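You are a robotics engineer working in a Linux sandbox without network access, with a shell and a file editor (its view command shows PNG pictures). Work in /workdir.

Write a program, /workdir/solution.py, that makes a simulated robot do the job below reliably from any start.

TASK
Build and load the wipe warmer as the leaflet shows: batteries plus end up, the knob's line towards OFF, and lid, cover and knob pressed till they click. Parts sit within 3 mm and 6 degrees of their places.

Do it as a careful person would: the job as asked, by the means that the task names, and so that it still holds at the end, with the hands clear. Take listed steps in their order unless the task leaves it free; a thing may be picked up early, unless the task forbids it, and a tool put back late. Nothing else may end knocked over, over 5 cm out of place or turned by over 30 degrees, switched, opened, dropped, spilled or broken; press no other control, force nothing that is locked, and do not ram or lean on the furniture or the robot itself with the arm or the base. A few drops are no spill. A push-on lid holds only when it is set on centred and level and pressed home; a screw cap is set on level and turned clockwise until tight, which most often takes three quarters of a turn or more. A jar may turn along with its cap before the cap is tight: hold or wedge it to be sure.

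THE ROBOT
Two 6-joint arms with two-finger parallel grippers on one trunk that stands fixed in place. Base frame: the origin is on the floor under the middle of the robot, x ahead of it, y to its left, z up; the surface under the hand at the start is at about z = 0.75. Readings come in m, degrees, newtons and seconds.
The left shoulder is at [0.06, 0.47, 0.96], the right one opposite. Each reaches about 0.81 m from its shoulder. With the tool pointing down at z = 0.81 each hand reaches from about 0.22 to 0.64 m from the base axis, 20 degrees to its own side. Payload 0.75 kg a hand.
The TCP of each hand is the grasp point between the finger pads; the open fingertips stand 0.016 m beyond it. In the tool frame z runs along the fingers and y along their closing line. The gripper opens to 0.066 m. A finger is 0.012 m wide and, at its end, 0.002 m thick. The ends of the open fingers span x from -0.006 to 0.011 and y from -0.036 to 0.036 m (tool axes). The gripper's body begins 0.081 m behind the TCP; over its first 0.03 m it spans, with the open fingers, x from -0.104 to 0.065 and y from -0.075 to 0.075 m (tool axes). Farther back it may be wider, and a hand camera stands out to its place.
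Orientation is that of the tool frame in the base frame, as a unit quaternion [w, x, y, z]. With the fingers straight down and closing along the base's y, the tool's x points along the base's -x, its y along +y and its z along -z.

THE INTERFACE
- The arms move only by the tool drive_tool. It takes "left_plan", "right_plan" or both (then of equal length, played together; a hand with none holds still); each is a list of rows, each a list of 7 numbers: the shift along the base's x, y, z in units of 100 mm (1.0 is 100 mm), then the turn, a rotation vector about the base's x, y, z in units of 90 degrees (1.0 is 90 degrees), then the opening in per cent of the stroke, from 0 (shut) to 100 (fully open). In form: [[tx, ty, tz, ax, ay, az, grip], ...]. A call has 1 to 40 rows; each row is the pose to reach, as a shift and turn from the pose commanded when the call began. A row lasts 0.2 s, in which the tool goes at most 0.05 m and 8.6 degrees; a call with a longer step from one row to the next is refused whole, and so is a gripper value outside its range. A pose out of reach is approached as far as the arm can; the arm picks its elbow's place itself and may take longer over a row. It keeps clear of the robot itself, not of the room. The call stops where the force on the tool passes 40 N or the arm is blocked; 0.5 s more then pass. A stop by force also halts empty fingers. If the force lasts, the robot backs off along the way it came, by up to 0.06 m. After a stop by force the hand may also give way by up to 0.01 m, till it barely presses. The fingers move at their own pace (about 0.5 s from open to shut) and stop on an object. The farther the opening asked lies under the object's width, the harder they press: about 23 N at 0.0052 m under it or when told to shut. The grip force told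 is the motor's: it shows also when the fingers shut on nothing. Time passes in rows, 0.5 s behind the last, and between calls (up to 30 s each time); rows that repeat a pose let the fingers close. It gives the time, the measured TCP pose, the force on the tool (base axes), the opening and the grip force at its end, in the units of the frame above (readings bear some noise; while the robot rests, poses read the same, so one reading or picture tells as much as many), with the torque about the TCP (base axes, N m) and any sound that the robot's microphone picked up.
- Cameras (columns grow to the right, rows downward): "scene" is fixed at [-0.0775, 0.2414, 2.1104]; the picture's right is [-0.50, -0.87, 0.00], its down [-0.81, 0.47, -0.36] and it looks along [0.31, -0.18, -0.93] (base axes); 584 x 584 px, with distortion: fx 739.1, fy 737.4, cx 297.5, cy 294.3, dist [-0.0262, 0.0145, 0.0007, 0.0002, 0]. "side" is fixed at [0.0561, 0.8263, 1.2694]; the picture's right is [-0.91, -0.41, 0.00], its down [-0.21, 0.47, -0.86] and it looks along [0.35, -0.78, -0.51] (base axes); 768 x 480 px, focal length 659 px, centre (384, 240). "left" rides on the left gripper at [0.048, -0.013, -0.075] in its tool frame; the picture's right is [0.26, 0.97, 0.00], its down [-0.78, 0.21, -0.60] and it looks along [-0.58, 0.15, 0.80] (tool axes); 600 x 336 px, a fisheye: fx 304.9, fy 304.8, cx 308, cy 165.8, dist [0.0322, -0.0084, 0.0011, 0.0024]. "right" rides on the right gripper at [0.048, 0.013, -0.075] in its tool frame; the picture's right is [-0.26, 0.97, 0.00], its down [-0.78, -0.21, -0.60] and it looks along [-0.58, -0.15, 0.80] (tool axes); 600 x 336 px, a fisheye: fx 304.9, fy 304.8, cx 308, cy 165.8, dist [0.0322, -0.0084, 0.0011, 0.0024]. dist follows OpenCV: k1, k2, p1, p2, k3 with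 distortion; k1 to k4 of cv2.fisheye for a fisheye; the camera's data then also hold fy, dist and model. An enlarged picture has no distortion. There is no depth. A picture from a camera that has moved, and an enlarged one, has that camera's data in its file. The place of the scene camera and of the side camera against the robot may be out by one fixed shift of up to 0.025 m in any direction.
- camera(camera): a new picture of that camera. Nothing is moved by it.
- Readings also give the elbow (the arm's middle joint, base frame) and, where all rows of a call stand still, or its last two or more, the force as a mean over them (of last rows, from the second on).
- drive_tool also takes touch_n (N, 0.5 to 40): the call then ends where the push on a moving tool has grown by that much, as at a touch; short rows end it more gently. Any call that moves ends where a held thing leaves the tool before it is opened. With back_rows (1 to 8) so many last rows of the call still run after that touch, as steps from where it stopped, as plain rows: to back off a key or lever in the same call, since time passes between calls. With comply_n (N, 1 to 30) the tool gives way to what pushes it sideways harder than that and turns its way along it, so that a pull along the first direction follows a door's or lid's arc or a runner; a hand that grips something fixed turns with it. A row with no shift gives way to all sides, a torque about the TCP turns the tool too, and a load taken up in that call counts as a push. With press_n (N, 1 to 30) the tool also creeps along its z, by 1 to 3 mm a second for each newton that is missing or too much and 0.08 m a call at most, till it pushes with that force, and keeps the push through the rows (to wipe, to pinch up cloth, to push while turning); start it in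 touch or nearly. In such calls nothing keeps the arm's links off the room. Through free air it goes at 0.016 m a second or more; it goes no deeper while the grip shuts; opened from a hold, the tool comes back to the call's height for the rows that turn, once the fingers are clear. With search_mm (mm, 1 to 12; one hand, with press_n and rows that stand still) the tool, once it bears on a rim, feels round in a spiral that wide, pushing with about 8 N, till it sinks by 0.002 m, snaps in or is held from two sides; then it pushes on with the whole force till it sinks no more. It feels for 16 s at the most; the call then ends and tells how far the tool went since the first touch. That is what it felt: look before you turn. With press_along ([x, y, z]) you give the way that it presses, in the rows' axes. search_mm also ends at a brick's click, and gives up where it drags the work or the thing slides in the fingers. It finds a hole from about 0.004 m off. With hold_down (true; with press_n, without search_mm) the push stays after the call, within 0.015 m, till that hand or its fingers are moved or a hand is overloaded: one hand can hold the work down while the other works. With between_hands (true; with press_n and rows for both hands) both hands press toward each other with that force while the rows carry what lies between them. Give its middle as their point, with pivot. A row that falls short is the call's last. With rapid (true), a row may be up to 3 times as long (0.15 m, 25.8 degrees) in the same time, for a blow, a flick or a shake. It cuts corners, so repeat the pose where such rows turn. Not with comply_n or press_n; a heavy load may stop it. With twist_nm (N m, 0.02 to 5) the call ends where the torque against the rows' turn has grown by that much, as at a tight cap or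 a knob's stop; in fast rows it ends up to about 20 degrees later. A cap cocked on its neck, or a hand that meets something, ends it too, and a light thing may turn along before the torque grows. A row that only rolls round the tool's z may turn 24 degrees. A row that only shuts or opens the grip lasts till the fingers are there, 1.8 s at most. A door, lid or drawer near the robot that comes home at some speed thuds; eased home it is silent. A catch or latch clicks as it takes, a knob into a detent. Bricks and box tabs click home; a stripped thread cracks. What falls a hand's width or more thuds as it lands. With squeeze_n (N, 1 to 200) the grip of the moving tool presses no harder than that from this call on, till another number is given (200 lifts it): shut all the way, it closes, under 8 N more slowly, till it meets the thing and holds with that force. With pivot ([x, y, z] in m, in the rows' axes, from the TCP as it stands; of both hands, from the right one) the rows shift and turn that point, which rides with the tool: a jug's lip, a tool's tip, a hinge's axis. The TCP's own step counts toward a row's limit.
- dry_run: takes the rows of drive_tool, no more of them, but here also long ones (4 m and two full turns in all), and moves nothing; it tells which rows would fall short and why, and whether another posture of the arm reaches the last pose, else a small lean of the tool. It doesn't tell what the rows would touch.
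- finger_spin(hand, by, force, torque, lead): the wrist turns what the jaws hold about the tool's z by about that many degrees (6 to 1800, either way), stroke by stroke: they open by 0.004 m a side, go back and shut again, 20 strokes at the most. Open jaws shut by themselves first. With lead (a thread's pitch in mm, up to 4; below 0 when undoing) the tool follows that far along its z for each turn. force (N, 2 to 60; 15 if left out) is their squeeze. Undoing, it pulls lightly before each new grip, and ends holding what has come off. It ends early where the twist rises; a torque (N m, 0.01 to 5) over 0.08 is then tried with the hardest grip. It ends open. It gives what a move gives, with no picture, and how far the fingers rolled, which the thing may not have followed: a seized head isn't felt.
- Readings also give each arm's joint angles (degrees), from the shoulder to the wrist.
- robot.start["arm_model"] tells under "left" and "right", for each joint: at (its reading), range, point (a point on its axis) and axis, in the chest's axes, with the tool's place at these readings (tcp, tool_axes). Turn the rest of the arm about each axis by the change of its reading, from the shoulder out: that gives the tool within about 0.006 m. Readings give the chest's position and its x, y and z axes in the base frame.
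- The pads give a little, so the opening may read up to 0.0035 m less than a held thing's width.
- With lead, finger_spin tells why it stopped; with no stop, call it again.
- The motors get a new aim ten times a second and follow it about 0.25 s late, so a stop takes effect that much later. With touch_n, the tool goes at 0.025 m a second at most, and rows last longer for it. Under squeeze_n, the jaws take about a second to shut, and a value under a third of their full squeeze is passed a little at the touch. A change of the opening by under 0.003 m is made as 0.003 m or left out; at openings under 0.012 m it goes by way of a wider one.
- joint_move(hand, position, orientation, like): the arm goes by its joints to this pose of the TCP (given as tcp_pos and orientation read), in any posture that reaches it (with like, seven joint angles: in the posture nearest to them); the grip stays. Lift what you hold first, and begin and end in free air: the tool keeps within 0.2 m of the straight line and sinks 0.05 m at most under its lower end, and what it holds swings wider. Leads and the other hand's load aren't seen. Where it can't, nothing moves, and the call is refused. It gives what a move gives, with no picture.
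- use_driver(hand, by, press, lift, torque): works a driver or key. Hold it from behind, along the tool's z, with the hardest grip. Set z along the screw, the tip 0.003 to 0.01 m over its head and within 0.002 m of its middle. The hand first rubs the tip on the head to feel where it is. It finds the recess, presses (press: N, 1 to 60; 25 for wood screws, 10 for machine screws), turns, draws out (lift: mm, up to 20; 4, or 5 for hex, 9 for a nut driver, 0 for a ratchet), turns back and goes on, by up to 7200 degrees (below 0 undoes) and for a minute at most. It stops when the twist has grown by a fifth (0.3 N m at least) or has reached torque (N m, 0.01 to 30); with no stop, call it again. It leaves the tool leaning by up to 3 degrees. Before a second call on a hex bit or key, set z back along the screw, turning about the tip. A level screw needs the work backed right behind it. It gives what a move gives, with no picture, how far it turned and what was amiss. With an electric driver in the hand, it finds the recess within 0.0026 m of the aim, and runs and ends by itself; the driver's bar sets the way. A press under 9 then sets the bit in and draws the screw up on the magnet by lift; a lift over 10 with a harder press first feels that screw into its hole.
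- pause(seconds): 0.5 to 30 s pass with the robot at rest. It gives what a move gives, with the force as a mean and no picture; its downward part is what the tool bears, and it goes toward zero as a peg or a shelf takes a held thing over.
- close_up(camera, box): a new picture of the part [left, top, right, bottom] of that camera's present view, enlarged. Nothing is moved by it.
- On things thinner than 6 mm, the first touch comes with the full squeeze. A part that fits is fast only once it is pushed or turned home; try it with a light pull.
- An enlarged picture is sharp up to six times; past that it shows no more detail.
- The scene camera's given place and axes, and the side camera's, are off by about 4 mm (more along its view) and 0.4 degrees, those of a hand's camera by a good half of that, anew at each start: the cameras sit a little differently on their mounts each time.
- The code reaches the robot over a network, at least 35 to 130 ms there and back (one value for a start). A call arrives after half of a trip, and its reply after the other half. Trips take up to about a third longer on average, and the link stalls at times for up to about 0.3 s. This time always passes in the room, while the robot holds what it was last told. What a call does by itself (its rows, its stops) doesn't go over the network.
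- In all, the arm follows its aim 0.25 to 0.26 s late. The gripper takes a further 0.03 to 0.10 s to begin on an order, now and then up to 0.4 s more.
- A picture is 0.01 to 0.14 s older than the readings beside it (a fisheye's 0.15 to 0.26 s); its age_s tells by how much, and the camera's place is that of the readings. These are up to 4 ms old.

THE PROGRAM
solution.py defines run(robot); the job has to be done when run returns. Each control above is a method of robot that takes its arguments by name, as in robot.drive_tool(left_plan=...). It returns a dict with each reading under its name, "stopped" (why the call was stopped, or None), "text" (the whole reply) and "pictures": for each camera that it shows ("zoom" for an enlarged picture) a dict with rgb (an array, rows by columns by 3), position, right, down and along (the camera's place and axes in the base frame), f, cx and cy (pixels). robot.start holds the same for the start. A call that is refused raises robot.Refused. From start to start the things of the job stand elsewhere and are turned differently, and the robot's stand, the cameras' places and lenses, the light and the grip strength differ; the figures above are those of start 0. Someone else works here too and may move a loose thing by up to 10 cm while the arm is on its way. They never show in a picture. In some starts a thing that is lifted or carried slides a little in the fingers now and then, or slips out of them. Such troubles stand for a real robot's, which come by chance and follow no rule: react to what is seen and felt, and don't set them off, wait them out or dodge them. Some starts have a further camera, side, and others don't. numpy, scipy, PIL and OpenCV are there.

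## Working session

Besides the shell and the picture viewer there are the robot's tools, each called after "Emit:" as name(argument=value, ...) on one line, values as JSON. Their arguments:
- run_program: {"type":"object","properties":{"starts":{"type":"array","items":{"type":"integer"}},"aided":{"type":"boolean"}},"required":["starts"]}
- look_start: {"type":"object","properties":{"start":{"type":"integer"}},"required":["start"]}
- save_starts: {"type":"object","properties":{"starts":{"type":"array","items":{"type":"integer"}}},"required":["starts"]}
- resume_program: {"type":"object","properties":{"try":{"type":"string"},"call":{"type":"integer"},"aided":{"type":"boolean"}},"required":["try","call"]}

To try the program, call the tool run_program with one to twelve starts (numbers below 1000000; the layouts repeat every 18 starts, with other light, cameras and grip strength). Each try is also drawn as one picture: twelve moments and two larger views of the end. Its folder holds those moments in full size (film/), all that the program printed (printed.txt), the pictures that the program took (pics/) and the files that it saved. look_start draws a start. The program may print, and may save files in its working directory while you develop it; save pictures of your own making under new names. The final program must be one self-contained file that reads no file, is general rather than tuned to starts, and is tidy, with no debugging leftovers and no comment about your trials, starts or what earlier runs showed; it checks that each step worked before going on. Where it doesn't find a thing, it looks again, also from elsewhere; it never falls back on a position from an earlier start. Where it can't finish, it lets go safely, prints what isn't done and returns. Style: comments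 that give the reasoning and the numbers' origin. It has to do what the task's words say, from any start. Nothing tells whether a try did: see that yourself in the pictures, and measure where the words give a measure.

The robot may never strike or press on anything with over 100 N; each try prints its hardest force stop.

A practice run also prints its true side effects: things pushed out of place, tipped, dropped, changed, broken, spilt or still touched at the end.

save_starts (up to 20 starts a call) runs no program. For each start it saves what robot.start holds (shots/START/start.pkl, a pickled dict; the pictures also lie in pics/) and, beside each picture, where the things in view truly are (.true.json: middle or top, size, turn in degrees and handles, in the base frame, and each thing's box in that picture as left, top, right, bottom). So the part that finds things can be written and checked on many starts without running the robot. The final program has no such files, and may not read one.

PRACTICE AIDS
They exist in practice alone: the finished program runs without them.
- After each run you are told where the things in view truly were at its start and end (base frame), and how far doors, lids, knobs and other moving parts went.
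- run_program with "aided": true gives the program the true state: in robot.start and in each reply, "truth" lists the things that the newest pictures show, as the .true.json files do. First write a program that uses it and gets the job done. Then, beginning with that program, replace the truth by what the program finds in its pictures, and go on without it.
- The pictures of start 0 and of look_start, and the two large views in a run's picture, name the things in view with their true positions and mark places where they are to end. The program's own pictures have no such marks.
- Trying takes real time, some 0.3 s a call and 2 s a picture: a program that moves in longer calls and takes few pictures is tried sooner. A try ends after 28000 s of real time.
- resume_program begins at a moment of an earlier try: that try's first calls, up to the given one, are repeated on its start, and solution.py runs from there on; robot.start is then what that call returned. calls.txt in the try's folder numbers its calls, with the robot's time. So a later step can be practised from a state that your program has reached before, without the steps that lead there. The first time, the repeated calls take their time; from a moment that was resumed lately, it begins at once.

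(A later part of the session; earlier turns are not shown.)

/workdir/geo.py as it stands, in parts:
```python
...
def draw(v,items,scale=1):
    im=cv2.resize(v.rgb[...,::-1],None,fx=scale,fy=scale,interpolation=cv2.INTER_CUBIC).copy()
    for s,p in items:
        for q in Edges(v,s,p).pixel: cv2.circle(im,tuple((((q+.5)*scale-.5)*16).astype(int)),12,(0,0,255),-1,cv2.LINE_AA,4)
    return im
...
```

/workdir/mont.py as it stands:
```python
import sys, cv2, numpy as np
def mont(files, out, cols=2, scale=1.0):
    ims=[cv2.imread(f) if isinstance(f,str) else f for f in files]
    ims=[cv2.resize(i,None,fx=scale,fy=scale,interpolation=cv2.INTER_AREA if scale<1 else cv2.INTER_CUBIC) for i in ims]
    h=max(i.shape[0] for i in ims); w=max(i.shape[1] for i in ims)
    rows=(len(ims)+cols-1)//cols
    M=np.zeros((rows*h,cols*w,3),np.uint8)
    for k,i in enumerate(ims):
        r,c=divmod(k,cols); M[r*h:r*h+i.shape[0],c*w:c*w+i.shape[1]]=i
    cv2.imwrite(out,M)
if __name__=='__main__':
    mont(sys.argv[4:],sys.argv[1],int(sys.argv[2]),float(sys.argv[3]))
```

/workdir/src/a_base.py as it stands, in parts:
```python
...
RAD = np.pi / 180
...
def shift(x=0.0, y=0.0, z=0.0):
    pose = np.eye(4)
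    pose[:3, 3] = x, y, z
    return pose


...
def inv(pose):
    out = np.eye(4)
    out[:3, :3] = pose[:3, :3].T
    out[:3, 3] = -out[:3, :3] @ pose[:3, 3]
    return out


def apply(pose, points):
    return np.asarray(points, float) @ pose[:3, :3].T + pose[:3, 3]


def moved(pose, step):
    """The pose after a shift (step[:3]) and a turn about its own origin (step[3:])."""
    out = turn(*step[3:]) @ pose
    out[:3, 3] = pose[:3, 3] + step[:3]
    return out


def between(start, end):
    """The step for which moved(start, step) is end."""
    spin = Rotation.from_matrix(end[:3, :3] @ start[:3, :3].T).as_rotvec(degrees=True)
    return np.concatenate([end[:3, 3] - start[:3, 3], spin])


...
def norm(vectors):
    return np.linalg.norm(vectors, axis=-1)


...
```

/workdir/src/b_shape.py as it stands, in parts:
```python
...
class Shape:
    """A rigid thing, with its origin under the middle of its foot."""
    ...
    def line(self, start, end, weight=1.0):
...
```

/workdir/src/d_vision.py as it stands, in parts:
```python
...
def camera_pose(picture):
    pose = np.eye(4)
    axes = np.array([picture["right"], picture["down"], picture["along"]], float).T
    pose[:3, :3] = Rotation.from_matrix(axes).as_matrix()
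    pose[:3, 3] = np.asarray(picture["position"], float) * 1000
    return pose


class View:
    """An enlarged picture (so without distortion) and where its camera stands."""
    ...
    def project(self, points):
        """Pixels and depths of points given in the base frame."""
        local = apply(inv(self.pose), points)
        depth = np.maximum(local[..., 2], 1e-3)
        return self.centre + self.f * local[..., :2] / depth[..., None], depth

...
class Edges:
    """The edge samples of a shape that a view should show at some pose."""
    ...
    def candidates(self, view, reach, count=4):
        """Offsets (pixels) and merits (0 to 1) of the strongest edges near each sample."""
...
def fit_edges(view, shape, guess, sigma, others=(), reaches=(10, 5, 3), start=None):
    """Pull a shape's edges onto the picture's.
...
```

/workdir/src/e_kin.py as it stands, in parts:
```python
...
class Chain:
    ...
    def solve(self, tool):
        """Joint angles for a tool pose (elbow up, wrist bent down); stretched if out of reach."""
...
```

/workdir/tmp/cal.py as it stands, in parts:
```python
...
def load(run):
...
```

```bash
cd /workdir
export OMP_NUM_THREADS=1 && python3 - <<'E'
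import pickle,cv2,sys
sys.path.insert(0,'.')
from mont import mont
ims=[]
for s in (2,5,10):
    L=pickle.load(open(f'runs/005_start{s}/log.pkl','rb'))
    print([(i,l['tag'],l['cam'],l['box'],l['state'].get(l['cam']+'_grip_width')) for i,l in enumerate(L)] if s==2 else '')
L=pickle.load(open(f'runs/005_start2/log.pkl','rb'))
F=[l for l in L if l['tag']=='finger']
mont([l['pic']['rgb'][...,::-1] for l in F[:6]],'tmp/a.png',3,0.8)
E
```

```text
[(0, 'scene', 'scene', None, None), (1, 'all', 'scene', [0, 0, 584, 584], None), (2, 'warmer housing', 'scene', [np.float64(234.70431117719272), np.float64(257.7609299437054), np.float64(383.14124863890174), np.float64(406.1978674054144)], None), (3, 'parts tray', 'scene', [np.float64(350.5074779690286), np.float64(252.06679322972786), np.float64(573.9462061114617), np.float64(475.50552137216096)], None), (4, 'parts tray', 'scene', [np.float64(68.21807793613472), np.float64(212.94390303680092), np.float64(286.4451648873807), np.float64(431.17098998804687)], None), (5, 'warmer housing', 'left', [60, 0, 540, 160], 0.066), (6, 'finger', 'left', [60, 0, 540, 160], 0.066), (7, 'finger', 'left', [60, 0, 540, 160], 0.0529), (8, 'finger', 'left', [60, 0, 540, 160], 0.043), (9, 'finger', 'left', [60, 0, 540, 160], 0.0281), (10, 'finger', 'left', [60, 0, 540, 160], 0.0131), (11, 'finger', 'left', [60, 0, 540, 160], 0.0), (12, 'finger', 'left', [60, 0, 540, 160], 0.0658), (13, 'warmer housing', 'left', [60, 0, 540, 160], 0.0658), (14, 'warmer housing', 'left', [60, 0, 540, 160], 0.0658), (15, 'warmer housing', 'left', [60, 0, 540, 160], 0.0658), (16, 'warmer housing', 'left', [60, 0, 540, 160], 0.0658), (17, 'warmer housing', 'left', [60, 0, 540, 160], 0.0658), (18, 'warmer housing', 'left', [60, 0, 540, 160], 0.0658), (19, 'warmer housing',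 'left', [60, 0, 540, 160], 0.0658), (20, 'warmer housing', 'left', [60, 0, 540, 160], 0.0658), (21, 'warmer housing', 'left', [60, 0, 540, 160], 0.0658), (22, 'warmer housing', 'left', [60, 0, 540, 160], 0.0658), (23, 'warmer housing', 'left', [60, 0, 540, 160], 0.0658), (24, 'warmer housing', 'left', [60, 0, 540, 160], 0.0658), (25, 'warmer housing', 'left', [60, 0, 540, 160], 0.0658), (26, 'parts tray', 'left', [60, 0, 540, 160], 0.0658), (27, 'parts tray', 'left', [60, 0, 540, 160], 0.0658), (28, 'parts tray', 'left', [60, 0, 540, 160], 0.0658), (29, 'parts tray', 'left', [60, 0, 540, 160], 0.0658), (30, 'parts tray', 'left', [60, 0, 540, 160], 0.0658), (31, 'parts tray', 'left', [60, 0, 540, 160], 0.0658), (32, 'warmer housing', 'right', [60, 0, 540, 160], 0.066), (33, 'finger', 'right', [60, 0, 540, 160], 0.066), (34, 'finger', 'right', [60, 0, 540, 160], 0.0529), (35, 'finger', 'right', [60, 0, 540, 160], 0.043), (36, 'finger', 'right', [60, 0, 540, 160], 0.0281), (37, 'finger', 'right', [60, 0, 540, 160], 0.0131), (38, 'finger', 'right', [60, 0, 540, 160], 0.0), (39, 'finger', 'right', [60, 0, 540, 160], 0.066), (40, 'warmer housing', 'right', [60, 0, 540, 160], 0.066), (41, 'warmer housing', 'right', [60, 0, 540, 160], 0.066), (42, 'warmer housing', 'right', [60, 0, 540, 160], 0.066), (43, 'warmer housing', 'right', [60, 0, 540, 160], 0.066), (44, 'warmer housing', 'right', [60, 0, 540, 160], 0.066), (45, 'warmer housing', 'right', [60, 0, 540, 160], 0.066), (46, 'warmer housing', 'right', [60, 0, 540, 160], 0.066), (47, 'warmer housing', 'right', [60, 0, 540, 160], 0.066), (48, 'warmer housing', 'right', [60, 0, 540, 160], 0.066), (49, 'warmer housing', 'right', [60, 0, 540, 160], 0.066), (50, 'warmer housing', 'right', [60, 0, 540, 160], 0.066), (51, 'warmer housing',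 'right', [60, 0, 540, 160], 0.066), (52, 'warmer housing', 'right', [60, 0, 540, 160], 0.066), (53, 'parts tray', 'right', [60, 0, 540, 160], 0.066), (54, 'parts tray', 'right', [60, 0, 540, 160], 0.066), (55, 'parts tray', 'right', [60, 0, 540, 160], 0.066), (56, 'parts tray', 'right', [60, 0, 540, 160], 0.066), (57, 'parts tray', 'right', [60, 0, 540, 160], 0.066), (58, 'parts tray', 'right', [60, 0, 540, 160], 0.066)]
```

View /workdir/tmp/a.png

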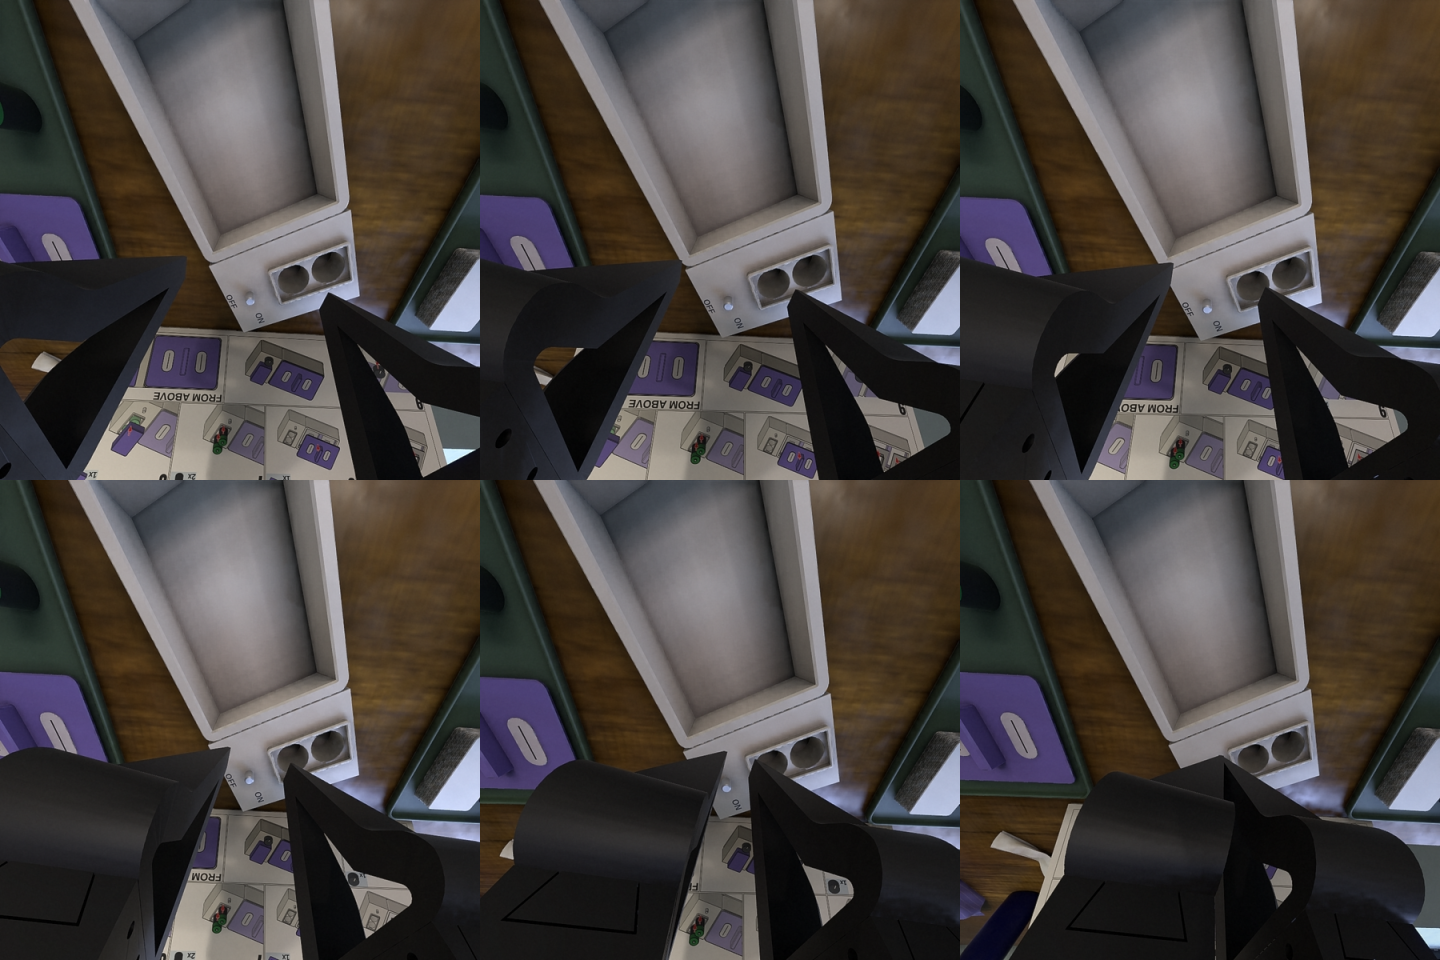

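```bash
cd /workdir && export OMP_NUM_THREADS=1 && python3 - <<'E'
import pickle,cv2,sys,numpy as np
sys.path.insert(0,'.')
from mont import mont
L=pickle.load(open(f'runs/005_start5/log.pkl','rb'))
F=[l for l in L if l['tag']=='finger']
ims=[]
for i in (0,3,4,7,10,11):
    im=F[i]['pic']['rgb'][280:520,110:510,::-1]
    im=(255*(im/255.)**.5).astype(np.uint8)
    im=cv2.resize(im,None,fx=2,fy=2,interpolation=cv2.INTER_CUBIC)
    for x in range(150,510,50): cv2.line(im,((x-110)*2,0),((x-110)*2,8),(0,0,255)); cv2.putText(im,str(x),((x-110)*2-12,22),0,.45,(0,0,255))
    for y in range(300,520,50): cv2.line(im,(0,(y-280)*2),(8,(y-280)*2),(0,0,255)); cv2.putText(im,str(y),(10,(y-280)*2+4),0,.45,(0,0,255))
    ims.append(im); print(F[i]['cam'],F[i]['state'][F[i]['cam']+'_grip_width'])
mont(ims,'tmp/a.png',2,1)
E
```

```text
left 0.066
left 0.028
left 0.013
right 0.066
right 0.028
right 0.013
```

View /workdir/tmp/a.png

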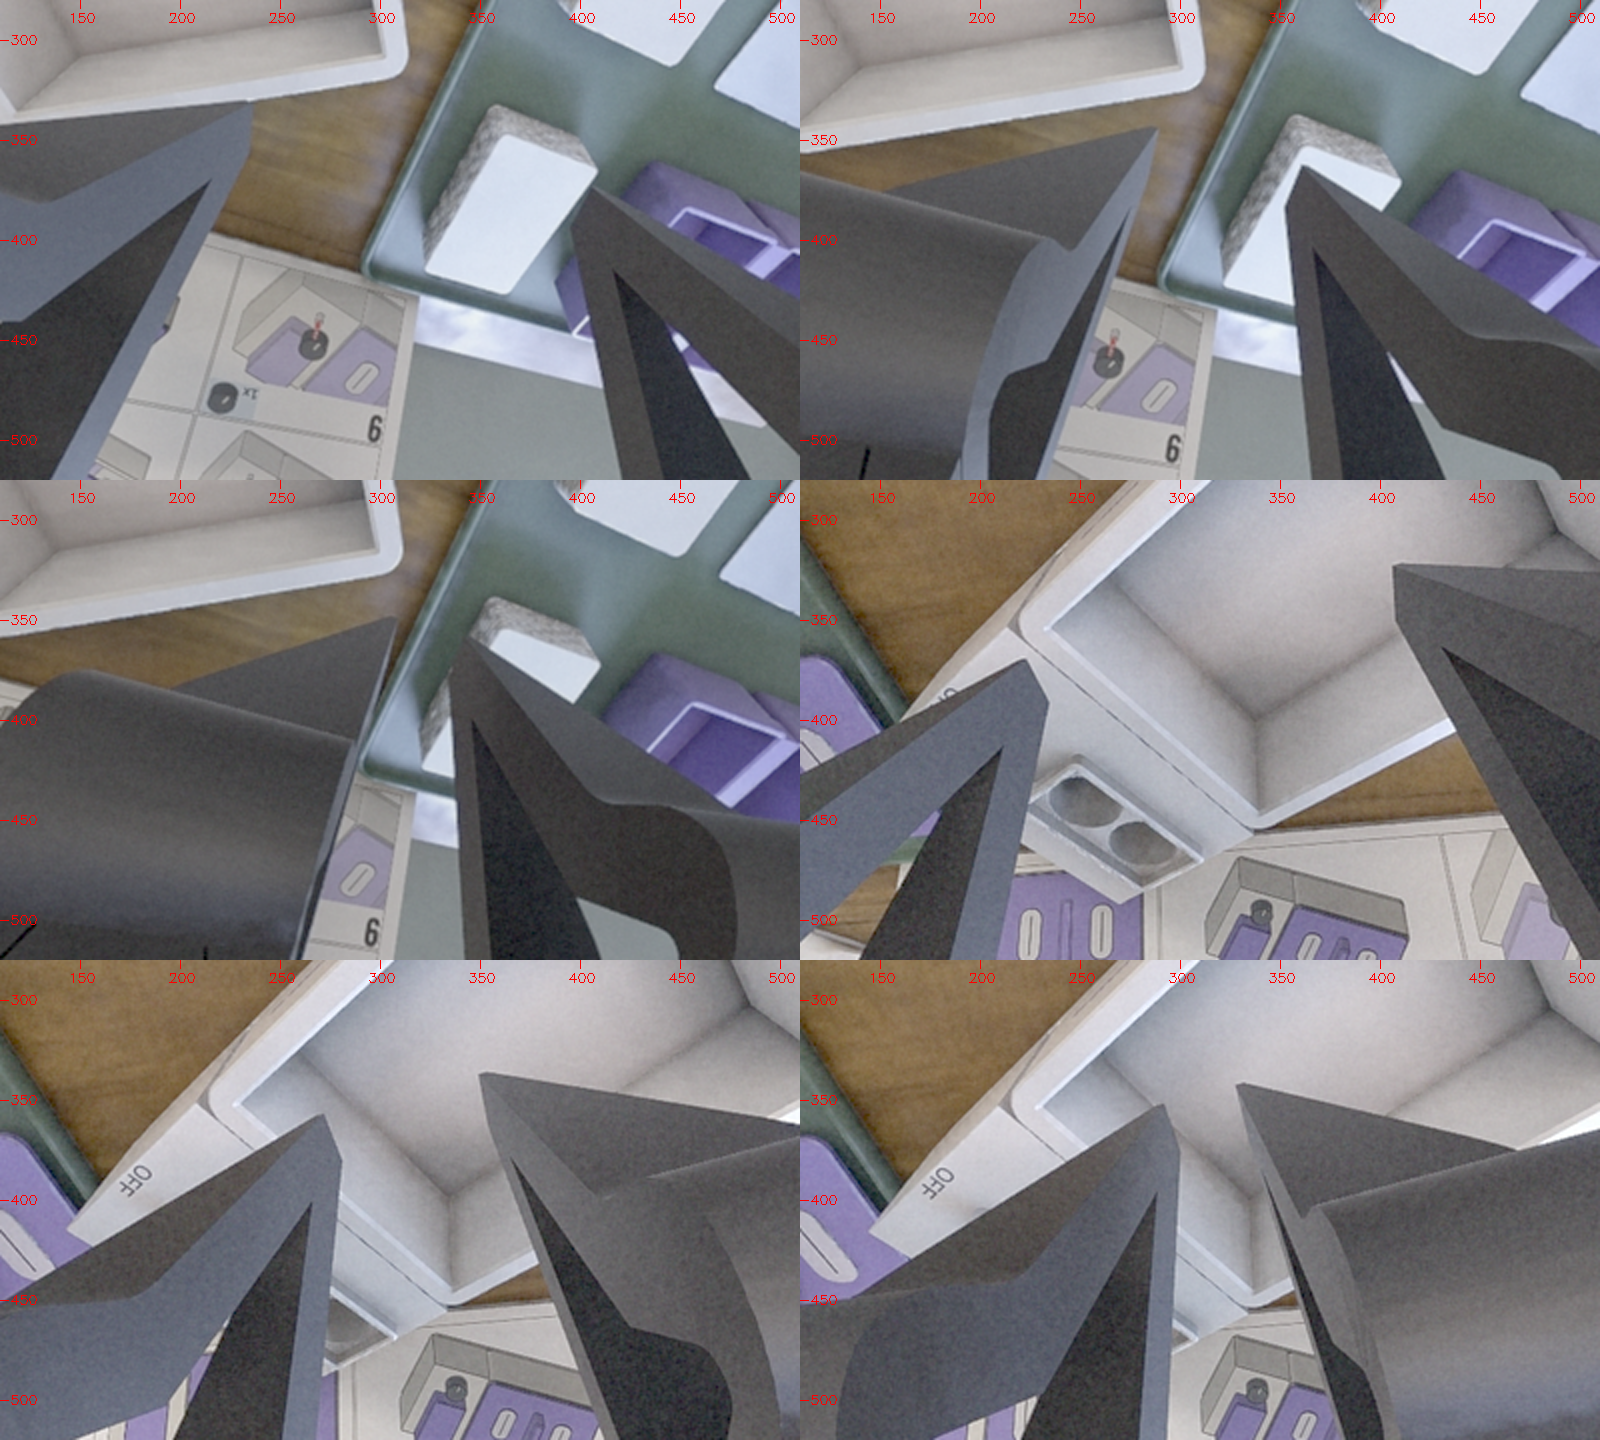

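```bash
cd /workdir && export OMP_NUM_THREADS=1 && cat > tmp/fing.py <<'E'
exec(open('/workdir/geo.py').read())
np.set_printoptions(precision=1,suppress=True,linewidth=200)
def tool(l):
    h=l['cam'];q=l['state'][h+'_orientation'];T=np.eye(4);T[:3,:3]=Rotation.from_quat([*q[1:],q[0]]).as_matrix();T[:3,3]=np.array(l['state'][h+'_tcp_pos'])*1e3;return T
L=pickle.load(open(f'runs/005_start5/log.pkl','rb'))
F=[l for l in L if l['tag']=='finger']
for s in (2,5,10):
    LL=pickle.load(open(f'runs/005_start{s}/log.pkl','rb'))
    for h in ('left','right'):
        Ms=np.array([inv(tool(l))@camera_pose(l['pic']) for l in LL if l['cam']==h]); 
        with np.printoptions(precision=3): print(s,h,Ms.mean(0)[:3].ravel(),Ms.std(0)[:3,3],[l['pic']['f'] for l in LL if l['cam']==h][0])
P={0:{-1:dict(near=(250,101),far=(251,150),apex=(211,180),knee=(50,203),fe=(88,478)),1:dict(near=(591,186),far=(571,226),apex=(615,268),fe=(617,478))},
3:{-1:dict(near=(358,128),knee=(272,251)),1:dict(near=(500,166),far=(484,207),apex=(513,246),knee=(672,333),rt=(745,342),fe=(511,478))},
4:{1:dict(near=(466,157),far=(451,195),knee=(602,321),rt=(672,326),r2=(720,360),rf=(735,420),fe=(462,478))},
7:{-1:dict(near=(228,180),far=(249,222),apex=(203,265),fe=(200,478)),1:dict(near=(594,86),far=(595,138),apex=(642,165))}}
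for i,d in P.items():
    l=F[i];v=View(l['pic']);C=inv(tool(l))@v.pose;w=l['state'][l['cam']+'_grip_width']*500
    for sg,dd in d.items():
        for k,p in dd.items():
            px=(np.array(p)+.5)/2-.5+(110,280);r=C[:3,:3]@np.r_[(px-v.centre)/v.f,1]
            print(i,sg,k,C[:3,3]+r*(sg*w-C[1,3])/r[1], C[:3,3]+r*(16-C[2,3])/r[2])
E
python3 tmp/fing.py
```

```text
2 left [  0.255  -0.776  -0.577  49.379   0.967   0.205   0.153 -12.514  -0.     -0.597   0.802 -75.482] [0.156 0.173 0.428] 269.0
2 right [ -0.257  -0.775  -0.577  47.966   0.967  -0.206  -0.153  13.16   -0.     -0.597   0.802 -76.182] [0.174 0.159 0.278] 269.0
5 left [  0.256  -0.775  -0.578  49.402   0.967   0.206   0.153 -12.51    0.     -0.598   0.802 -75.317] [0.154 0.153 0.709] 269.0
5 right [ -0.256  -0.775  -0.578  47.913   0.967  -0.205  -0.153  13.206   0.     -0.598   0.802 -76.351] [0.153 0.213 0.182] 269.0
10 left [  0.256  -0.776  -0.577  49.353   0.967   0.206   0.152 -12.482   0.001  -0.597   0.803 -75.474] [0.2   0.144 0.16 ] 269.0
10 right [ -0.256  -0.775  -0.577  48.067   0.967  -0.205  -0.154  13.113   0.001  -0.597   0.802 -76.28 ] [0.245 0.152 0.081] 269.0
0 -1 near [  4.5 -33.   25.7] [  8.8 -31.   16. ]
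0 -1 far [ -8.9 -33.   31.2] [ -0.6 -30.1  16. ]
0 -1 apex [  0.7 -33.    1. ] [ -8.9 -37.   16. ]
0 -1 knee [ 22.8 -33.  -41.6] [-22.3 -67.6  16. ]
0 -1 fe [-13.1 -33.  -42.6] [-124.1  -69.3   16. ]
0 1 near [ 9.6 33.  13.7] [ 8.5 34.2 16. ]
0 1 far [ 0.5 33.  13.3] [-1.  34.4 16. ]
0 1 apex [ 5.9 33.  -6.9] [-8.6 48.2 16. ]
0 1 fe [-10.8  33.  -33.8] [-82.6  87.5  16. ]
3 -1 near [ 123.6  -14.  -241.7] [  8.7 -11.8  16. ]
3 -1 knee [ 40.3 -14.  -63.9] [-23.  -23.8  16. ]
3 1 near [10.6 14.  10.6] [ 8.2 15.7 16. ]
3 1 far [ 2.  14.  10.3] [-1.2 15.8 16. ]
3 1 apex [  8.2  14.  -10.5] [-8.6 24.8 16. ]
3 1 knee [ 26.5  14.  -46.3] [-22.7  70.7  16. ]
3 1 rt [ 31.2  14.  -51.7] [-20.9  89.2  16. ]
3 1 fe [ -4.6  14.  -40.3] [-91.   56.4  16. ]
4 1 near [13.1  6.5  4.8] [ 8.   9.1 16. ]
4 1 far [5.1 6.5 5.8] [-0.5  8.9 16. ]
4 1 knee [ 28.2   6.5 -49.1] [-23.8  53.2  16. ]
4 1 rt [ 33.2   6.5 -54.5] [-21.   69.9  16. ]
4 1 r2 [ 34.6   6.5 -58.2] [-28.4  87.7  16. ]
4 1 rf [ 33.7   6.5 -60.9] [-48.5 105.9  16. ]
4 1 fe [ -0.8   6.5 -43.8] [-95.4  42.3  16. ]
7 -1 near [  9. -33.  14.] [  8.1 -34.   16. ]
7 -1 far [ -0.5 -33.   13.5] [ -1.9 -34.3  16. ]
7 -1 apex [  5.  -33.   -7.5] [ -9.6 -48.7  16. ]
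7 -1 fe [-11.8 -33.  -34.9] [-84.9 -89.5  16. ]
7 1 near [13.4 33.   5. ] [ 8.7 35.7 16. ]
7 1 far [ 3.9 33.   6.5] [-1.2 35.3 16. ]
7 1 apex [ 10.8  33.  -16.2] [-9.1 43.6 16. ]
```

```bash
cd /workdir && cat tmp/ba.py tmp/cal2.py; python3 - <<'E'
import pickle,numpy as np
exec(open('/workdir/geo.py').read())
np.set_printoptions(precision=2,suppress=True,linewidth=200)
for s in range(0,18,4):
    st=pickle.load(open(f'shots/{s}/start.pkl','rb'))
    for h in ('left','right'):
        q=st[h+'_orientation'];T=np.eye(4);T[:3,:3]=Rotation.from_quat([*q[1:],q[0]]).as_matrix();T[:3,3]=np.array(st[h+'_tcp_pos'])*1e3
        print(s,h,(inv(T)@camera_pose(st['pictures'][h]))[:3,3])
print({k:(v if k!='rgb' else v.shape) for k,v in st['pictures']['left'].items()}); print(st.keys())
E
```

```text
import sys; sys.path.insert(0,'.')
from geo import *
from mont import mont
from scipy.spatial import cKDTree
D=[]
for run in ('004_start0','005_start2','005_start5','005_start10'):
    L=pickle.load(open(f'runs/{run}/log.pkl','rb'))
    for o in pickle.load(open(f'runs/{run}/fits.pkl','rb')):
        if o['score']>0.55 and o['support']>30: D.append((o,L[o['i']]))
for name in sys.argv[1:]:
    fn,P=M[name]; P=dict(P); keys=[k for k in P if k not in('seam',) and not (name=='warmer housing' and k=='h')]
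    obs=[[o['pose'],mkview(l),o] for o,l in D if o['name']==name][:90]
    for it in range(6):
        s0=fn(NS(**P)); sk=[fn(NS(**{**P,k:P[k]+.03})) for k in keys]
        H=np.eye(len(keys))*.5; b=np.zeros(len(keys)); rs=[]
        for ob in obs:
            pose,v,o=ob
            pose=ob[0]=fit_edges(v,s0,pose,[5,5,5,1,1,1] if o['cam'] in FING else [5,5,2,.05,.05,1],reaches=(6,3)).pose
            e=Edges(v,s0,pose); off,mer=e.candidates(v,6); wd=1.3 if it<2 else 0.8
            pull=mer*np.exp(-.5*(off/wd)**2); tot=pull.sum(1); r=(pull*off).sum(1)/np.maximum(tot,1e-9); w=e.weight*tot/(tot+.25)
            pts=apply(pose,e.own); px,dep=v.project(pts)
            slope=np.column_stack([e.across*v.f,-((px-v.centre)*e.across).sum(1)])/dep[:,None]@v.pose[:3,:3].T
            J=np.hstack([slope,np.cross(pts-pose[:3,3],slope)*RAD])
            eye=apply(inv(pose),v.pose[:3,3]); K=[]
            for s in sk:
                q=s.seen_from(eye)[0]; d,ix=cKDTree(q).query(e.own); dv=(q[ix]-e.own)*(d<.06)[:,None]/.03
                K.append(((dv@pose[:3,:3].T)*slope).sum(1))
            K=np.array(K).T
            A=J.T@(w[:,None]*J)+np.diag(1/np.array([9,9,9,3,3,3] if o['cam'] in FING else [9,9,9,.3,.3,1])**2.); B=J.T@(w[:,None]*K)
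            H+=K.T@(w[:,None]*K)-B.T@np.linalg.solve(A,B); b+=K.T@(w*r)-B.T@np.linalg.solve(A,J.T@(w*r)); rs.append(np.sqrt((w*r*r).sum()/w.sum()))
        d=np.linalg.solve(H,b)
        for k,x in zip(keys,d): P[k]+=x*1.3
    print(name,len(obs),'rms %.2f'%np.mean(rs),' '.join('%s=%.2f'%(k,P[k]) for k in keys))
import sys; sys.path[:0]=['.','tmp']
from cal import *
for run in ('004_start0','005_start5','005_start2','005_start10'):
    D=load(run)
    keys=sorted({tuple(x['t'][:2,3]) for x in D})
    for x in D: x['sg']=1 if x['h']=='left' else -1; x['g']=grav(frames(x['q'],x['sg'])); x['k']=keys.index(tuple(x['t'][:2,3])); x['F0']=frames(x['q'],x['sg'])[6]
    for mode in ('off','off+comp','off+comp+base'):
        sig=np.r_[[3]*6, np.array([1e-3,.3,.3,1,1,1e-3])*(1 if 'comp' in mode else 1e-3), [2,2,2,.3,.3,.3], np.array([3,3,3,1,1,1])*(1 if 'base' in mode else 1e-3)]
        S=np.r_[sig,sig,[.4,.4,.3]*len(keys)]
        def res(p,show=False):
            out=[];E=[]
            for x in D:
                a=p[:24] if x['h']=='left' else p[24:48]
                sh=shift(60,470*x['sg'],960)
                T=moved(sh,a[18:24])@inv(sh)@frames(x['q']+a[:6]+a[6:12]*x['g'],x['sg'])[6]
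                C=T@moved(inv(x['F0'])@x['cam'],a[12:18])
                b=p[48+3*x['k']:][:3]; B=moved(x['t'],np.array([b[0],b[1],0,0,0,b[2]]))
                pred=x['cam']@inv(C)@B
                e=between(x['pose'],pred)
                cov=np.linalg.inv(x['info']+1e-4*np.eye(6))+np.diag([.2,.2,.3,.1,.1,.1])**2*(1 if 'hous' in x['name'] else 16)
                out.append(np.linalg.cholesky(np.linalg.inv(cov)).T@e); E.append(e)
            if show: return np.array(E)
            return np.r_[np.concatenate(out),p/S]
        p=np.zeros(len(S)); n=6*len(D)
        for it in range(3):
            r0=res(p); J=np.array([(res(p+S*1e-3*e)-r0)/1e-3 for e in np.eye(len(S))]).T; d=0*p
            for k in range(12):
                w=np.ones(len(r0))
                if k or it: w[:n]=np.repeat(1/(1+((r0+J@d)[:n].reshape(-1,6)**2).sum(1)/20),6)
                d=-np.linalg.solve(J.T@(w[:,None]*J),J.T@(w*r0))
            p+=d*S
        r=NS(x=p,cost=(20*np.log(1+(res(p)[:n].reshape(-1,6)**2).sum(1)/20)).sum()+((p/S)**2).sum())
        E=res(r.x,True); hs=np.array(['hous' in x['name'] for x in D])
        print(run,mode,'cost %.0f'%r.cost,'hous',np.median(abs(E[hs]),0),'tray',np.median(abs(E[~hs]),0) if (~hs).any() else '')
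        if mode=='off+comp':
            for a in (r.x[:24],r.x[24:48]): print('    off',a[:6],'comp',a[7:11],'cam',a[12:18])
            if run=='005_start2':
                for x,e in list(zip(D,E))[:20]: print('      ',x['q'].round(0),e)
0 left [ 49.66 -12.28 -75.57]
0 right [ 48.05  12.96 -76.41]
4 left [ 49.56 -12.58 -75.58]
4 right [ 47.98  13.13 -76.23]
8 left [ 49.6  -12.59 -75.18]
8 right [ 48.11  13.05 -76.11]
12 left [ 49.45 -12.68 -75.28]
12 right [ 47.95  13.73 -76.19]
16 left [ 49.31 -12.53 -75.35]
16 right [ 47.84  12.82 -76.03]
{'position': array([0.29, 0.1 , 1.06]), 'right': array([-0.25,  0.97,  0.02]), 'down': array([0.78, 0.19, 0.59]), 'along': array([ 0.57,  0.17, -0.81]), 'f': 304.9, 'cx': 308.0, 'cy': 165.8, 'fy': 304.8, 'dist': array([ 0.03, -0.01,  0.  ,  0.  ]), 'model': 'fisheye', 'age_s': 0.176, 'rgb': (336, 600, 3)}
dict_keys(['stopped', 'text', 't', 'left_tcp_pos', 'left_orientation', 'left_wrist_force', 'left_wrist_torque', 'left_grip_width', 'left_finger_force', 'left_joint angles', 'left_elbow', 'right_tcp_pos', 'right_orientation', 'right_wrist_force', 'right_wrist_torque', 'right_grip_width', 'right_finger_force', 'right_joint angles', 'right_elbow', 'chest position', 'chest axes', 'pictures', 'arm_model'])
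```

```bash
cd /workdir && export OMP_NUM_THREADS=1 && cat > tmp/fing2.py <<'E'
import sys; sys.path.insert(0,'.')
from geo import *
from mont import mont
np.set_printoptions(precision=2,suppress=True,linewidth=200)
def tool(st,h):
    q=st[h+'_orientation'];T=np.eye(4);T[:3,:3]=Rotation.from_quat([*q[1:],q[0]]).as_matrix();T[:3,3]=np.array(st[h+'_tcp_pos'])*1e3;return T
def unfish(p):
    K=np.array([[p['f'],0,p['cx']-.5],[0,p['fy'],p['cy']-.5],[0,0,1]]);N=np.array([[269,0,315.2],[0,269,407.5],[0,0,1]])
    m=cv2.fisheye.initUndistortRectifyMap(K,np.array(p['dist']),np.eye(3),N,(600,570),cv2.CV_32FC1)
    return {**p,'rgb':cv2.remap(p['rgb'],*m,cv2.INTER_LINEAR),'f':269,'cx':315.7,'cy':408}
obs=[]
for s in range(18):
    st=pickle.load(open(f'shots/{s}/start.pkl','rb'))
    for h in ('left','right'):
        v=View(unfish(st['pictures'][h])); v.pose=inv(tool(st,h))@v.pose; obs.append([v,66,(s,h)])
for s in (2,5,10):
    for l in pickle.load(open(f'runs/005_start{s}/log.pkl','rb')):
        if l['tag']=='finger' and l['state'][l['cam']+'_grip_width']>.02:
            v=View(l['pic']); v.pose=inv(tool(l['state'],l['cam']))@v.pose; obs.append([v,l['state'][l['cam']+'_grip_width']*1e3,(s,l['cam'],1)])
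P=dict(xn=8,xf=-1.5,t=1.5,bx=.4,by=.4,fx=.3,ax=5,az=-6,h1=.4,h2=.3)
def fn(p,w):
    s=Shape((0,0,0),1.0)
    def ln(a,b,n):
        s.step=norm(np.subtract(a,b))/n; s.line(a,b); s.step=1.
    for k in (-1,1):
        y=k*w/2
        ln((p.xn,y,16),(p.xf,y,16),9)
        ln((p.xf,y,16),(p.xf-40*p.fx,y,-24),30)
        ln((p.xn,y+k*p.t,16),(p.xn+35*p.bx,y+k*(p.t+35*p.by),-19),30)
        ln((p.ax,y,p.az),(p.ax+20*p.h1,y,p.az-20),12); ln((p.ax,y,p.az),(p.ax-20*p.h2,y,p.az-20),12)
    return s
pose={}
rng=np.random.default_rng(0)
for it in range(8):
    keys=list(P); H=np.diag([.1,.1,.3,10,10,10,.1,.1,10,10]); b=np.zeros(len(keys)); G={}; rs=[]
    for v,w_,g in obs:
        s0=fn(NS(**P),w_)
        if it in(0,2,4) and w_>65:
            fs=[fit_edges(v,s0,np.eye(4),[3,3,3,.2,.2,.2],reaches=(12,6,3),start=shift(*rng.normal(size=3)*3)) for k in range(8)]
            f=max(fs,key=lambda f:f.score); pose[g]=f.pose
            if it==4: print(g,'%.2f'%f.score,between(np.eye(4),f.pose))
        T=pose[g]; e=Edges(v,s0,T); off,mer=e.candidates(v,8); wd=[4,3,2,1.5,1,1,1,1][it]
        pull=mer*np.exp(-.5*(off/wd)**2); tot=pull.sum(1); r=(pull*off).sum(1)/np.maximum(tot,1e-9); w=e.weight*tot/(tot+.25)
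        pts=apply(T,e.own); px,dep=v.project(pts)
        slope=np.column_stack([e.across*v.f,-((px-v.centre)*e.across).sum(1)])/dep[:,None]@v.pose[:3,:3].T
        J=np.hstack([slope,np.cross(pts-T[:3,3],slope)*RAD])
        ix=[np.argmin(norm(s0.edges[:,:3]-o)) for o in e.own]
        K=np.array([((fn(NS(**{**P,k:P[k]+.01}),w_).edges[ix,:3]-e.own)/.01*slope).sum(1) for k in keys]).T
        G.setdefault(g,[]).append((J,K,r,w)); rs.append(np.sqrt((w*r*r).sum()/w.sum()))
    back={}
    for g,l in G.items():
        J,K,r,w=(np.concatenate(c) for c in zip(*l)); pr=np.diag(1/np.array([2.5,2.5,3,.2,.2,.2])**2)
        A=J.T@(w[:,None]*J)+pr; B=J.T@(w[:,None]*K); a=J.T@(w*r)+pr@between(pose[g],np.eye(4))
        H=H+K.T@(w[:,None]*K)-B.T@np.linalg.solve(A,B); b+=K.T@(w*r)-B.T@np.linalg.solve(A,a); back[g]=A,B,a
    d=np.linalg.solve(H,b)
    for k,x in zip(keys,d): P[k]+=x
    for g,(A,B,a) in back.items(): pose[g]=moved(pose[g],np.linalg.solve(A,a-B@d))
    print('rms %.2f'%np.mean(rs),' '.join('%s=%.2f'%(k,P[k]) for k in keys))
X=np.array([between(np.eye(4),p) for g,p in pose.items() if len(g)==2]);print(X.mean(0),X.std(0),X[::2].mean(0),X[1::2].mean(0))
for g in pose:
    if len(g)==3: print(g,between(np.eye(4),pose[g]),between(np.eye(4),pose[g[:2]]))
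mont([draw(v,[(fn(NS(**P),w),pose[g])])[280:560,100:520] for v,w,g in obs[::4]][:16],'tmp/a.png',4,1)
E
python3 tmp/fing2.py | tail -32
```

```text
(13, 'right') 0.77 [-2.45  1.13 -3.64  0.43  0.04 -0.1 ]
(14, 'left') 0.79 [ 1.7  -1.07 -5.57 -0.51  0.03  0.11]
(14, 'right') 0.67 [-1.17  0.27 -0.31  0.28  0.01  0.06]
(15, 'left') 0.78 [ 0.44 -0.62  2.22 -0.49  0.01  0.11]
(15, 'right') 0.76 [ 1.4   1.93 -4.29  0.52  0.02 -0.05]
(16, 'left') 0.77 [ 2.11 -0.18 -0.43 -0.45  0.02  0.06]
(16, 'right') 0.69 [-2.6  -1.99  3.24  0.19  0.06 -0.11]
(17, 'left') 0.70 [-2.41  0.97 -0.03 -0.3   0.09 -0.07]
(17, 'right') 0.75 [-0.76  1.53 -0.54  0.52  0.03 -0.16]
(2, 'left', 1) 0.74 [ 2.86  0.5  -0.24 -0.49  0.04  0.11]
(2, 'left', 1) 0.74 [ 2.94  0.68 -0.53 -0.48  0.05  0.1 ]
(2, 'right', 1) 0.69 [ 0.21  0.83 -1.01  0.35  0.01 -0.04]
(2, 'right', 1) 0.71 [ 0.07  0.62 -1.02  0.38  0.01 -0.04]
(5, 'left', 1) 0.67 [-1.37  1.36  2.79 -0.3  -0.    0.03]
(5, 'left', 1) 0.72 [-1.57  1.44  0.77 -0.22  0.06  0.01]
(5, 'right', 1) 0.80 [ 1.34  1.89 -4.79  0.54  0.05 -0.04]
(5, 'right', 1) 0.80 [ 1.04  1.71 -4.79  0.57  0.05 -0.08]
(10, 'left', 1) 0.72 [-2.47  1.22 -2.03 -0.22  0.13 -0.05]
(10, 'left', 1) 0.70 [-2.79  1.17 -2.06 -0.22  0.12 -0.09]
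(10, 'right', 1) 0.61 [-3.27 -0.76 -1.67  0.06  0.07 -0.04]
(10, 'right', 1) 0.70 [-1.32  1.4  -5.01  0.42  0.04 -0.05]
rms 0.97 xn=7.34 xf=-0.32 t=5.61 bx=0.39 by=-0.02 fx=0.17 ax=5.49 az=-4.21 h1=0.25 h2=0.18
rms 0.90 xn=7.73 xf=-0.30 t=5.01 bx=0.37 by=0.00 fx=0.17 ax=5.52 az=-4.11 h1=0.25 h2=0.17
rms 0.86 xn=8.33 xf=-0.32 t=3.72 bx=0.33 by=0.07 fx=0.17 ax=5.51 az=-4.08 h1=0.25 h2=0.17
rms 0.83 xn=9.07 xf=-0.35 t=1.94 bx=0.29 by=0.18 fx=0.17 ax=5.50 az=-4.05 h1=0.25 h2=0.17
[ 0.02  0.29 -0.33 -0.01  0.01 -0.01] [1.58 1.42 2.43 0.73 0.06 0.13] [ 0.4  -0.3   0.09 -0.73  0.02  0.02] [-0.36  0.87 -0.75  0.71  0.01 -0.03]
(2, 'left', 1) [ 2.94  0.81 -0.32 -0.92 -0.11  0.18] [ 2.7   0.59 -0.14 -0.76  0.    0.07]
(2, 'right', 1) [ 0.3   0.52 -1.23  0.68 -0.05 -0.1 ] [ 0.14  0.73 -1.61  0.72 -0.03  0.07]
(5, 'left', 1) [-1.46  1.74  1.67 -1.06 -0.01  0.25] [-1.39  1.4   1.59 -0.79 -0.02  0.12]
(5, 'right', 1) [ 1.27  1.61 -4.24  0.78  0.01 -0.37] [ 1.46  1.54 -4.16  0.84  0.09 -0.09]
(10, 'left', 1) [-2.56  1.64 -0.89 -1.16 -0.03  0.04] [-2.58  1.41 -0.6  -0.86 -0.06 -0.05]
(10, 'right', 1) [-0.9   1.14 -4.44  0.78 -0.23 -0.26] [-0.88  1.01 -4.2   0.81  0.    0.1 ]
```

View /workdir/tmp/a.png

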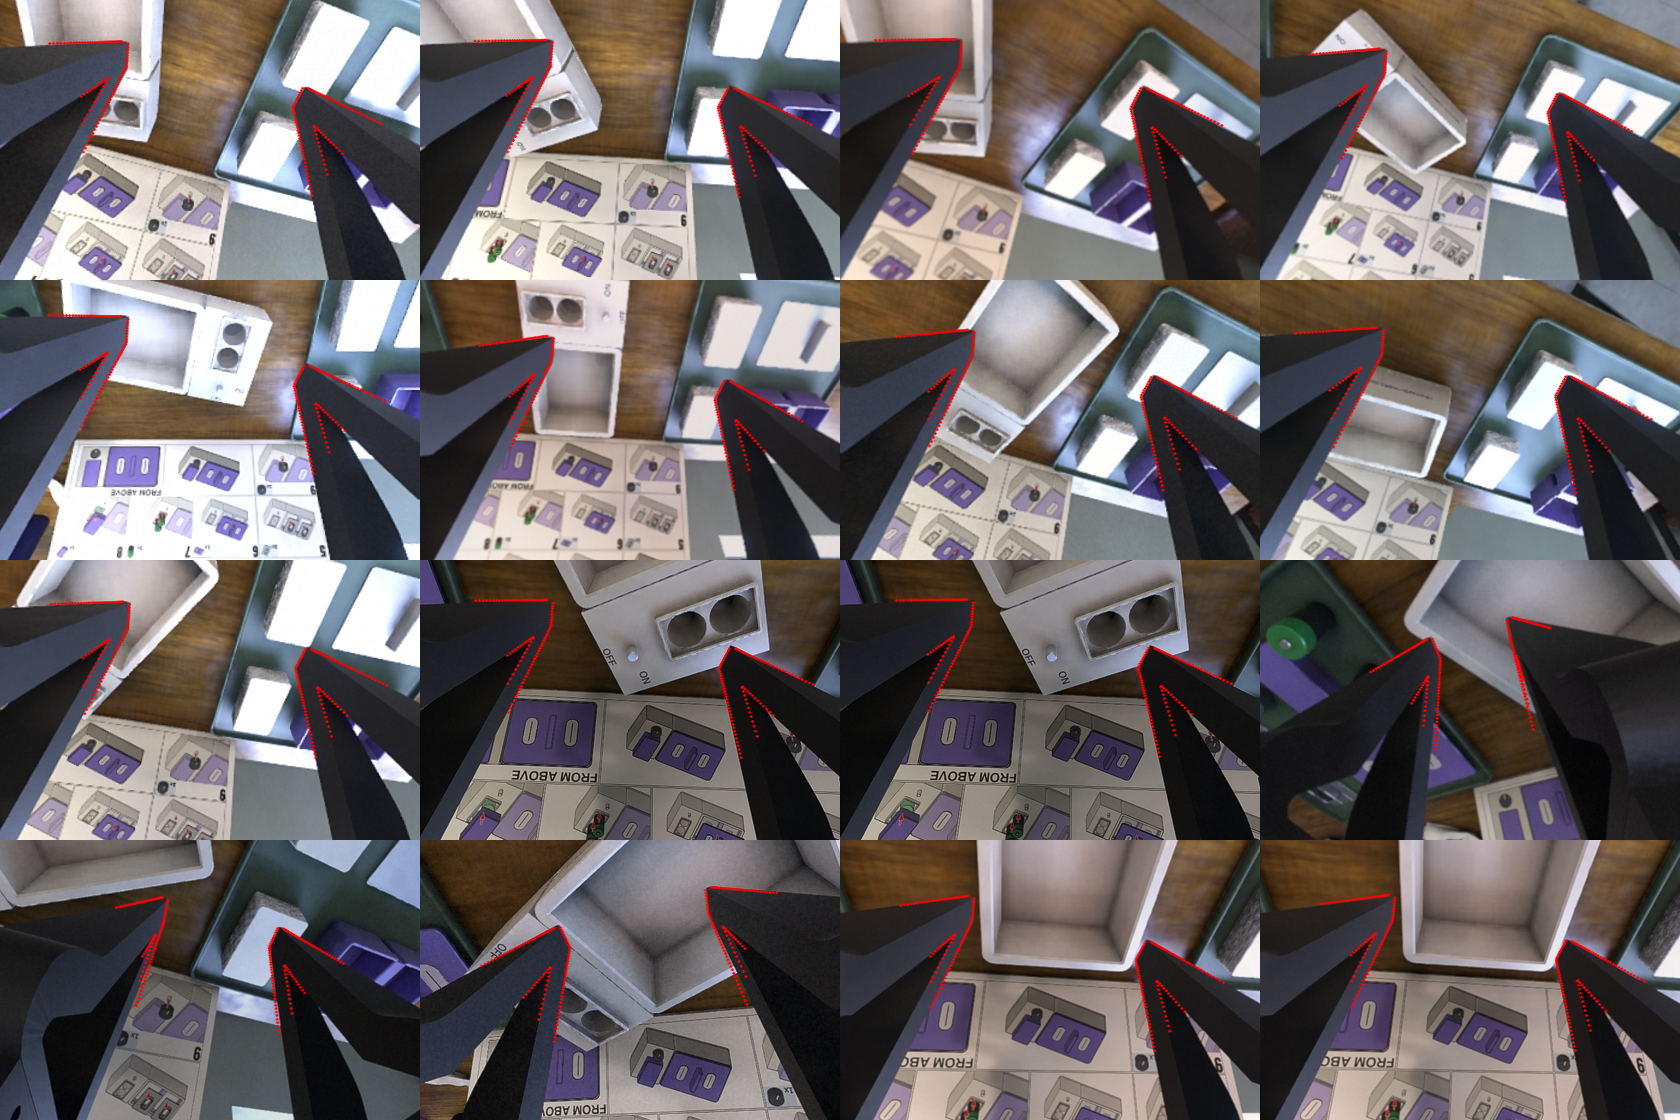

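```bash
cd /workdir && export OMP_NUM_THREADS=1 && python3 - <<'E'
s=open('tmp/fing2.py').read()
s=s.replace("P=dict(xn=8,xf=-1.5,t=1.5,bx=.4,by=.4,fx=.3,ax=5,az=-6,h1=.4,h2=.3)","P=dict(xn=8.5,xf=-.5,t=1.5,bx=.3,by=.3,fx=.25,ax=5,az=-4.5,h1=.25,h2=.25,s=.04,y0=0,sx=0)")
s=s.replace("s.step=norm(np.subtract(a,b))/n; s.line(a,b)","a,b=[np.array(c)+(0,k*(p.y0+p.s*(16-c[2])+p.sx*(c[0]-4)),0) for c in (a,b)]; s.step=norm(np.subtract(a,b))/n; s.line(a,b)")
s=s.replace("np.diag([.1,.1,.3,10,10,10,.1,.1,10,10])","np.diag([.1,.1,3,10,10,10,.1,.1,10,10,10,1,1e3])").replace("range(8):\n    keys","range(10):\n    keys").replace("[4,3,2,1.5,1,1,1,1]","[4,3,2,1.5,1,1,1,1,1,1]")
open('tmp/fing2.py','w').write(s)
E
python3 tmp/fing2.py | tail -13
```

```text
rms 0.40 xn=9.14 xf=-0.29 t=2.50 bx=0.21 by=0.31 fx=0.36 ax=3.23 az=-0.92 h1=0.18 h2=0.34 s=0.10 y0=-0.00 sx=0.02
rms 0.50 xn=9.02 xf=-0.35 t=2.79 bx=0.20 by=0.32 fx=0.36 ax=3.15 az=-0.90 h1=0.18 h2=0.35 s=0.11 y0=0.05 sx=0.02
rms 0.42 xn=9.01 xf=-0.35 t=2.84 bx=0.20 by=0.32 fx=0.36 ax=3.14 az=-0.90 h1=0.18 h2=0.35 s=0.11 y0=0.05 sx=0.02
rms 0.42 xn=9.00 xf=-0.35 t=2.84 bx=0.20 by=0.32 fx=0.36 ax=3.14 az=-0.90 h1=0.18 h2=0.35 s=0.11 y0=0.05 sx=0.02
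rms 0.42 xn=9.01 xf=-0.35 t=2.83 bx=0.20 by=0.32 fx=0.36 ax=3.14 az=-0.90 h1=0.18 h2=0.35 s=0.11 y0=0.05 sx=0.02
rms 0.42 xn=9.01 xf=-0.35 t=2.83 bx=0.20 by=0.32 fx=0.36 ax=3.14 az=-0.90 h1=0.18 h2=0.35 s=0.11 y0=0.05 sx=0.02
[ 0.05  0.37 -0.35  0.02  0.01  0.02] [1.61 1.28 2.49 0.07 0.06 0.13] [ 0.34  0.4   0.32  0.01 -0.    0.02] [-0.25  0.33 -1.02  0.03  0.02  0.03]
(2, 'left', 1) [ 2.82  1.38  0.12  0.07 -0.05  0.09] [ 2.83  1.33  0.12  0.09 -0.06  0.06]
(2, 'right', 1) [ 0.17  0.07 -1.12 -0.03  0.02  0.14] [ 0.25  0.05 -1.35 -0.03  0.14  0.2 ]
(5, 'left', 1) [-1.76  2.45  1.99  0.17  0.02  0.32] [-1.57  2.2   1.87  0.05 -0.04  0.1 ]
(5, 'right', 1) [ 1.16  1.32 -4.2   0.34 -0.14  0.05] [ 1.58  0.9  -4.15  0.04 -0.02 -0.07]
(10, 'left', 1) [-3.02  2.27 -0.62 -0.16 -0.11 -0.04] [-2.87  2.19 -0.51 -0.03  0.01 -0.  ]
(10, 'right', 1) [-1.1   0.71 -4.31  0.06 -0.17  0.04] [-0.9   0.34 -4.37  0.12  0.05  0.09]
```

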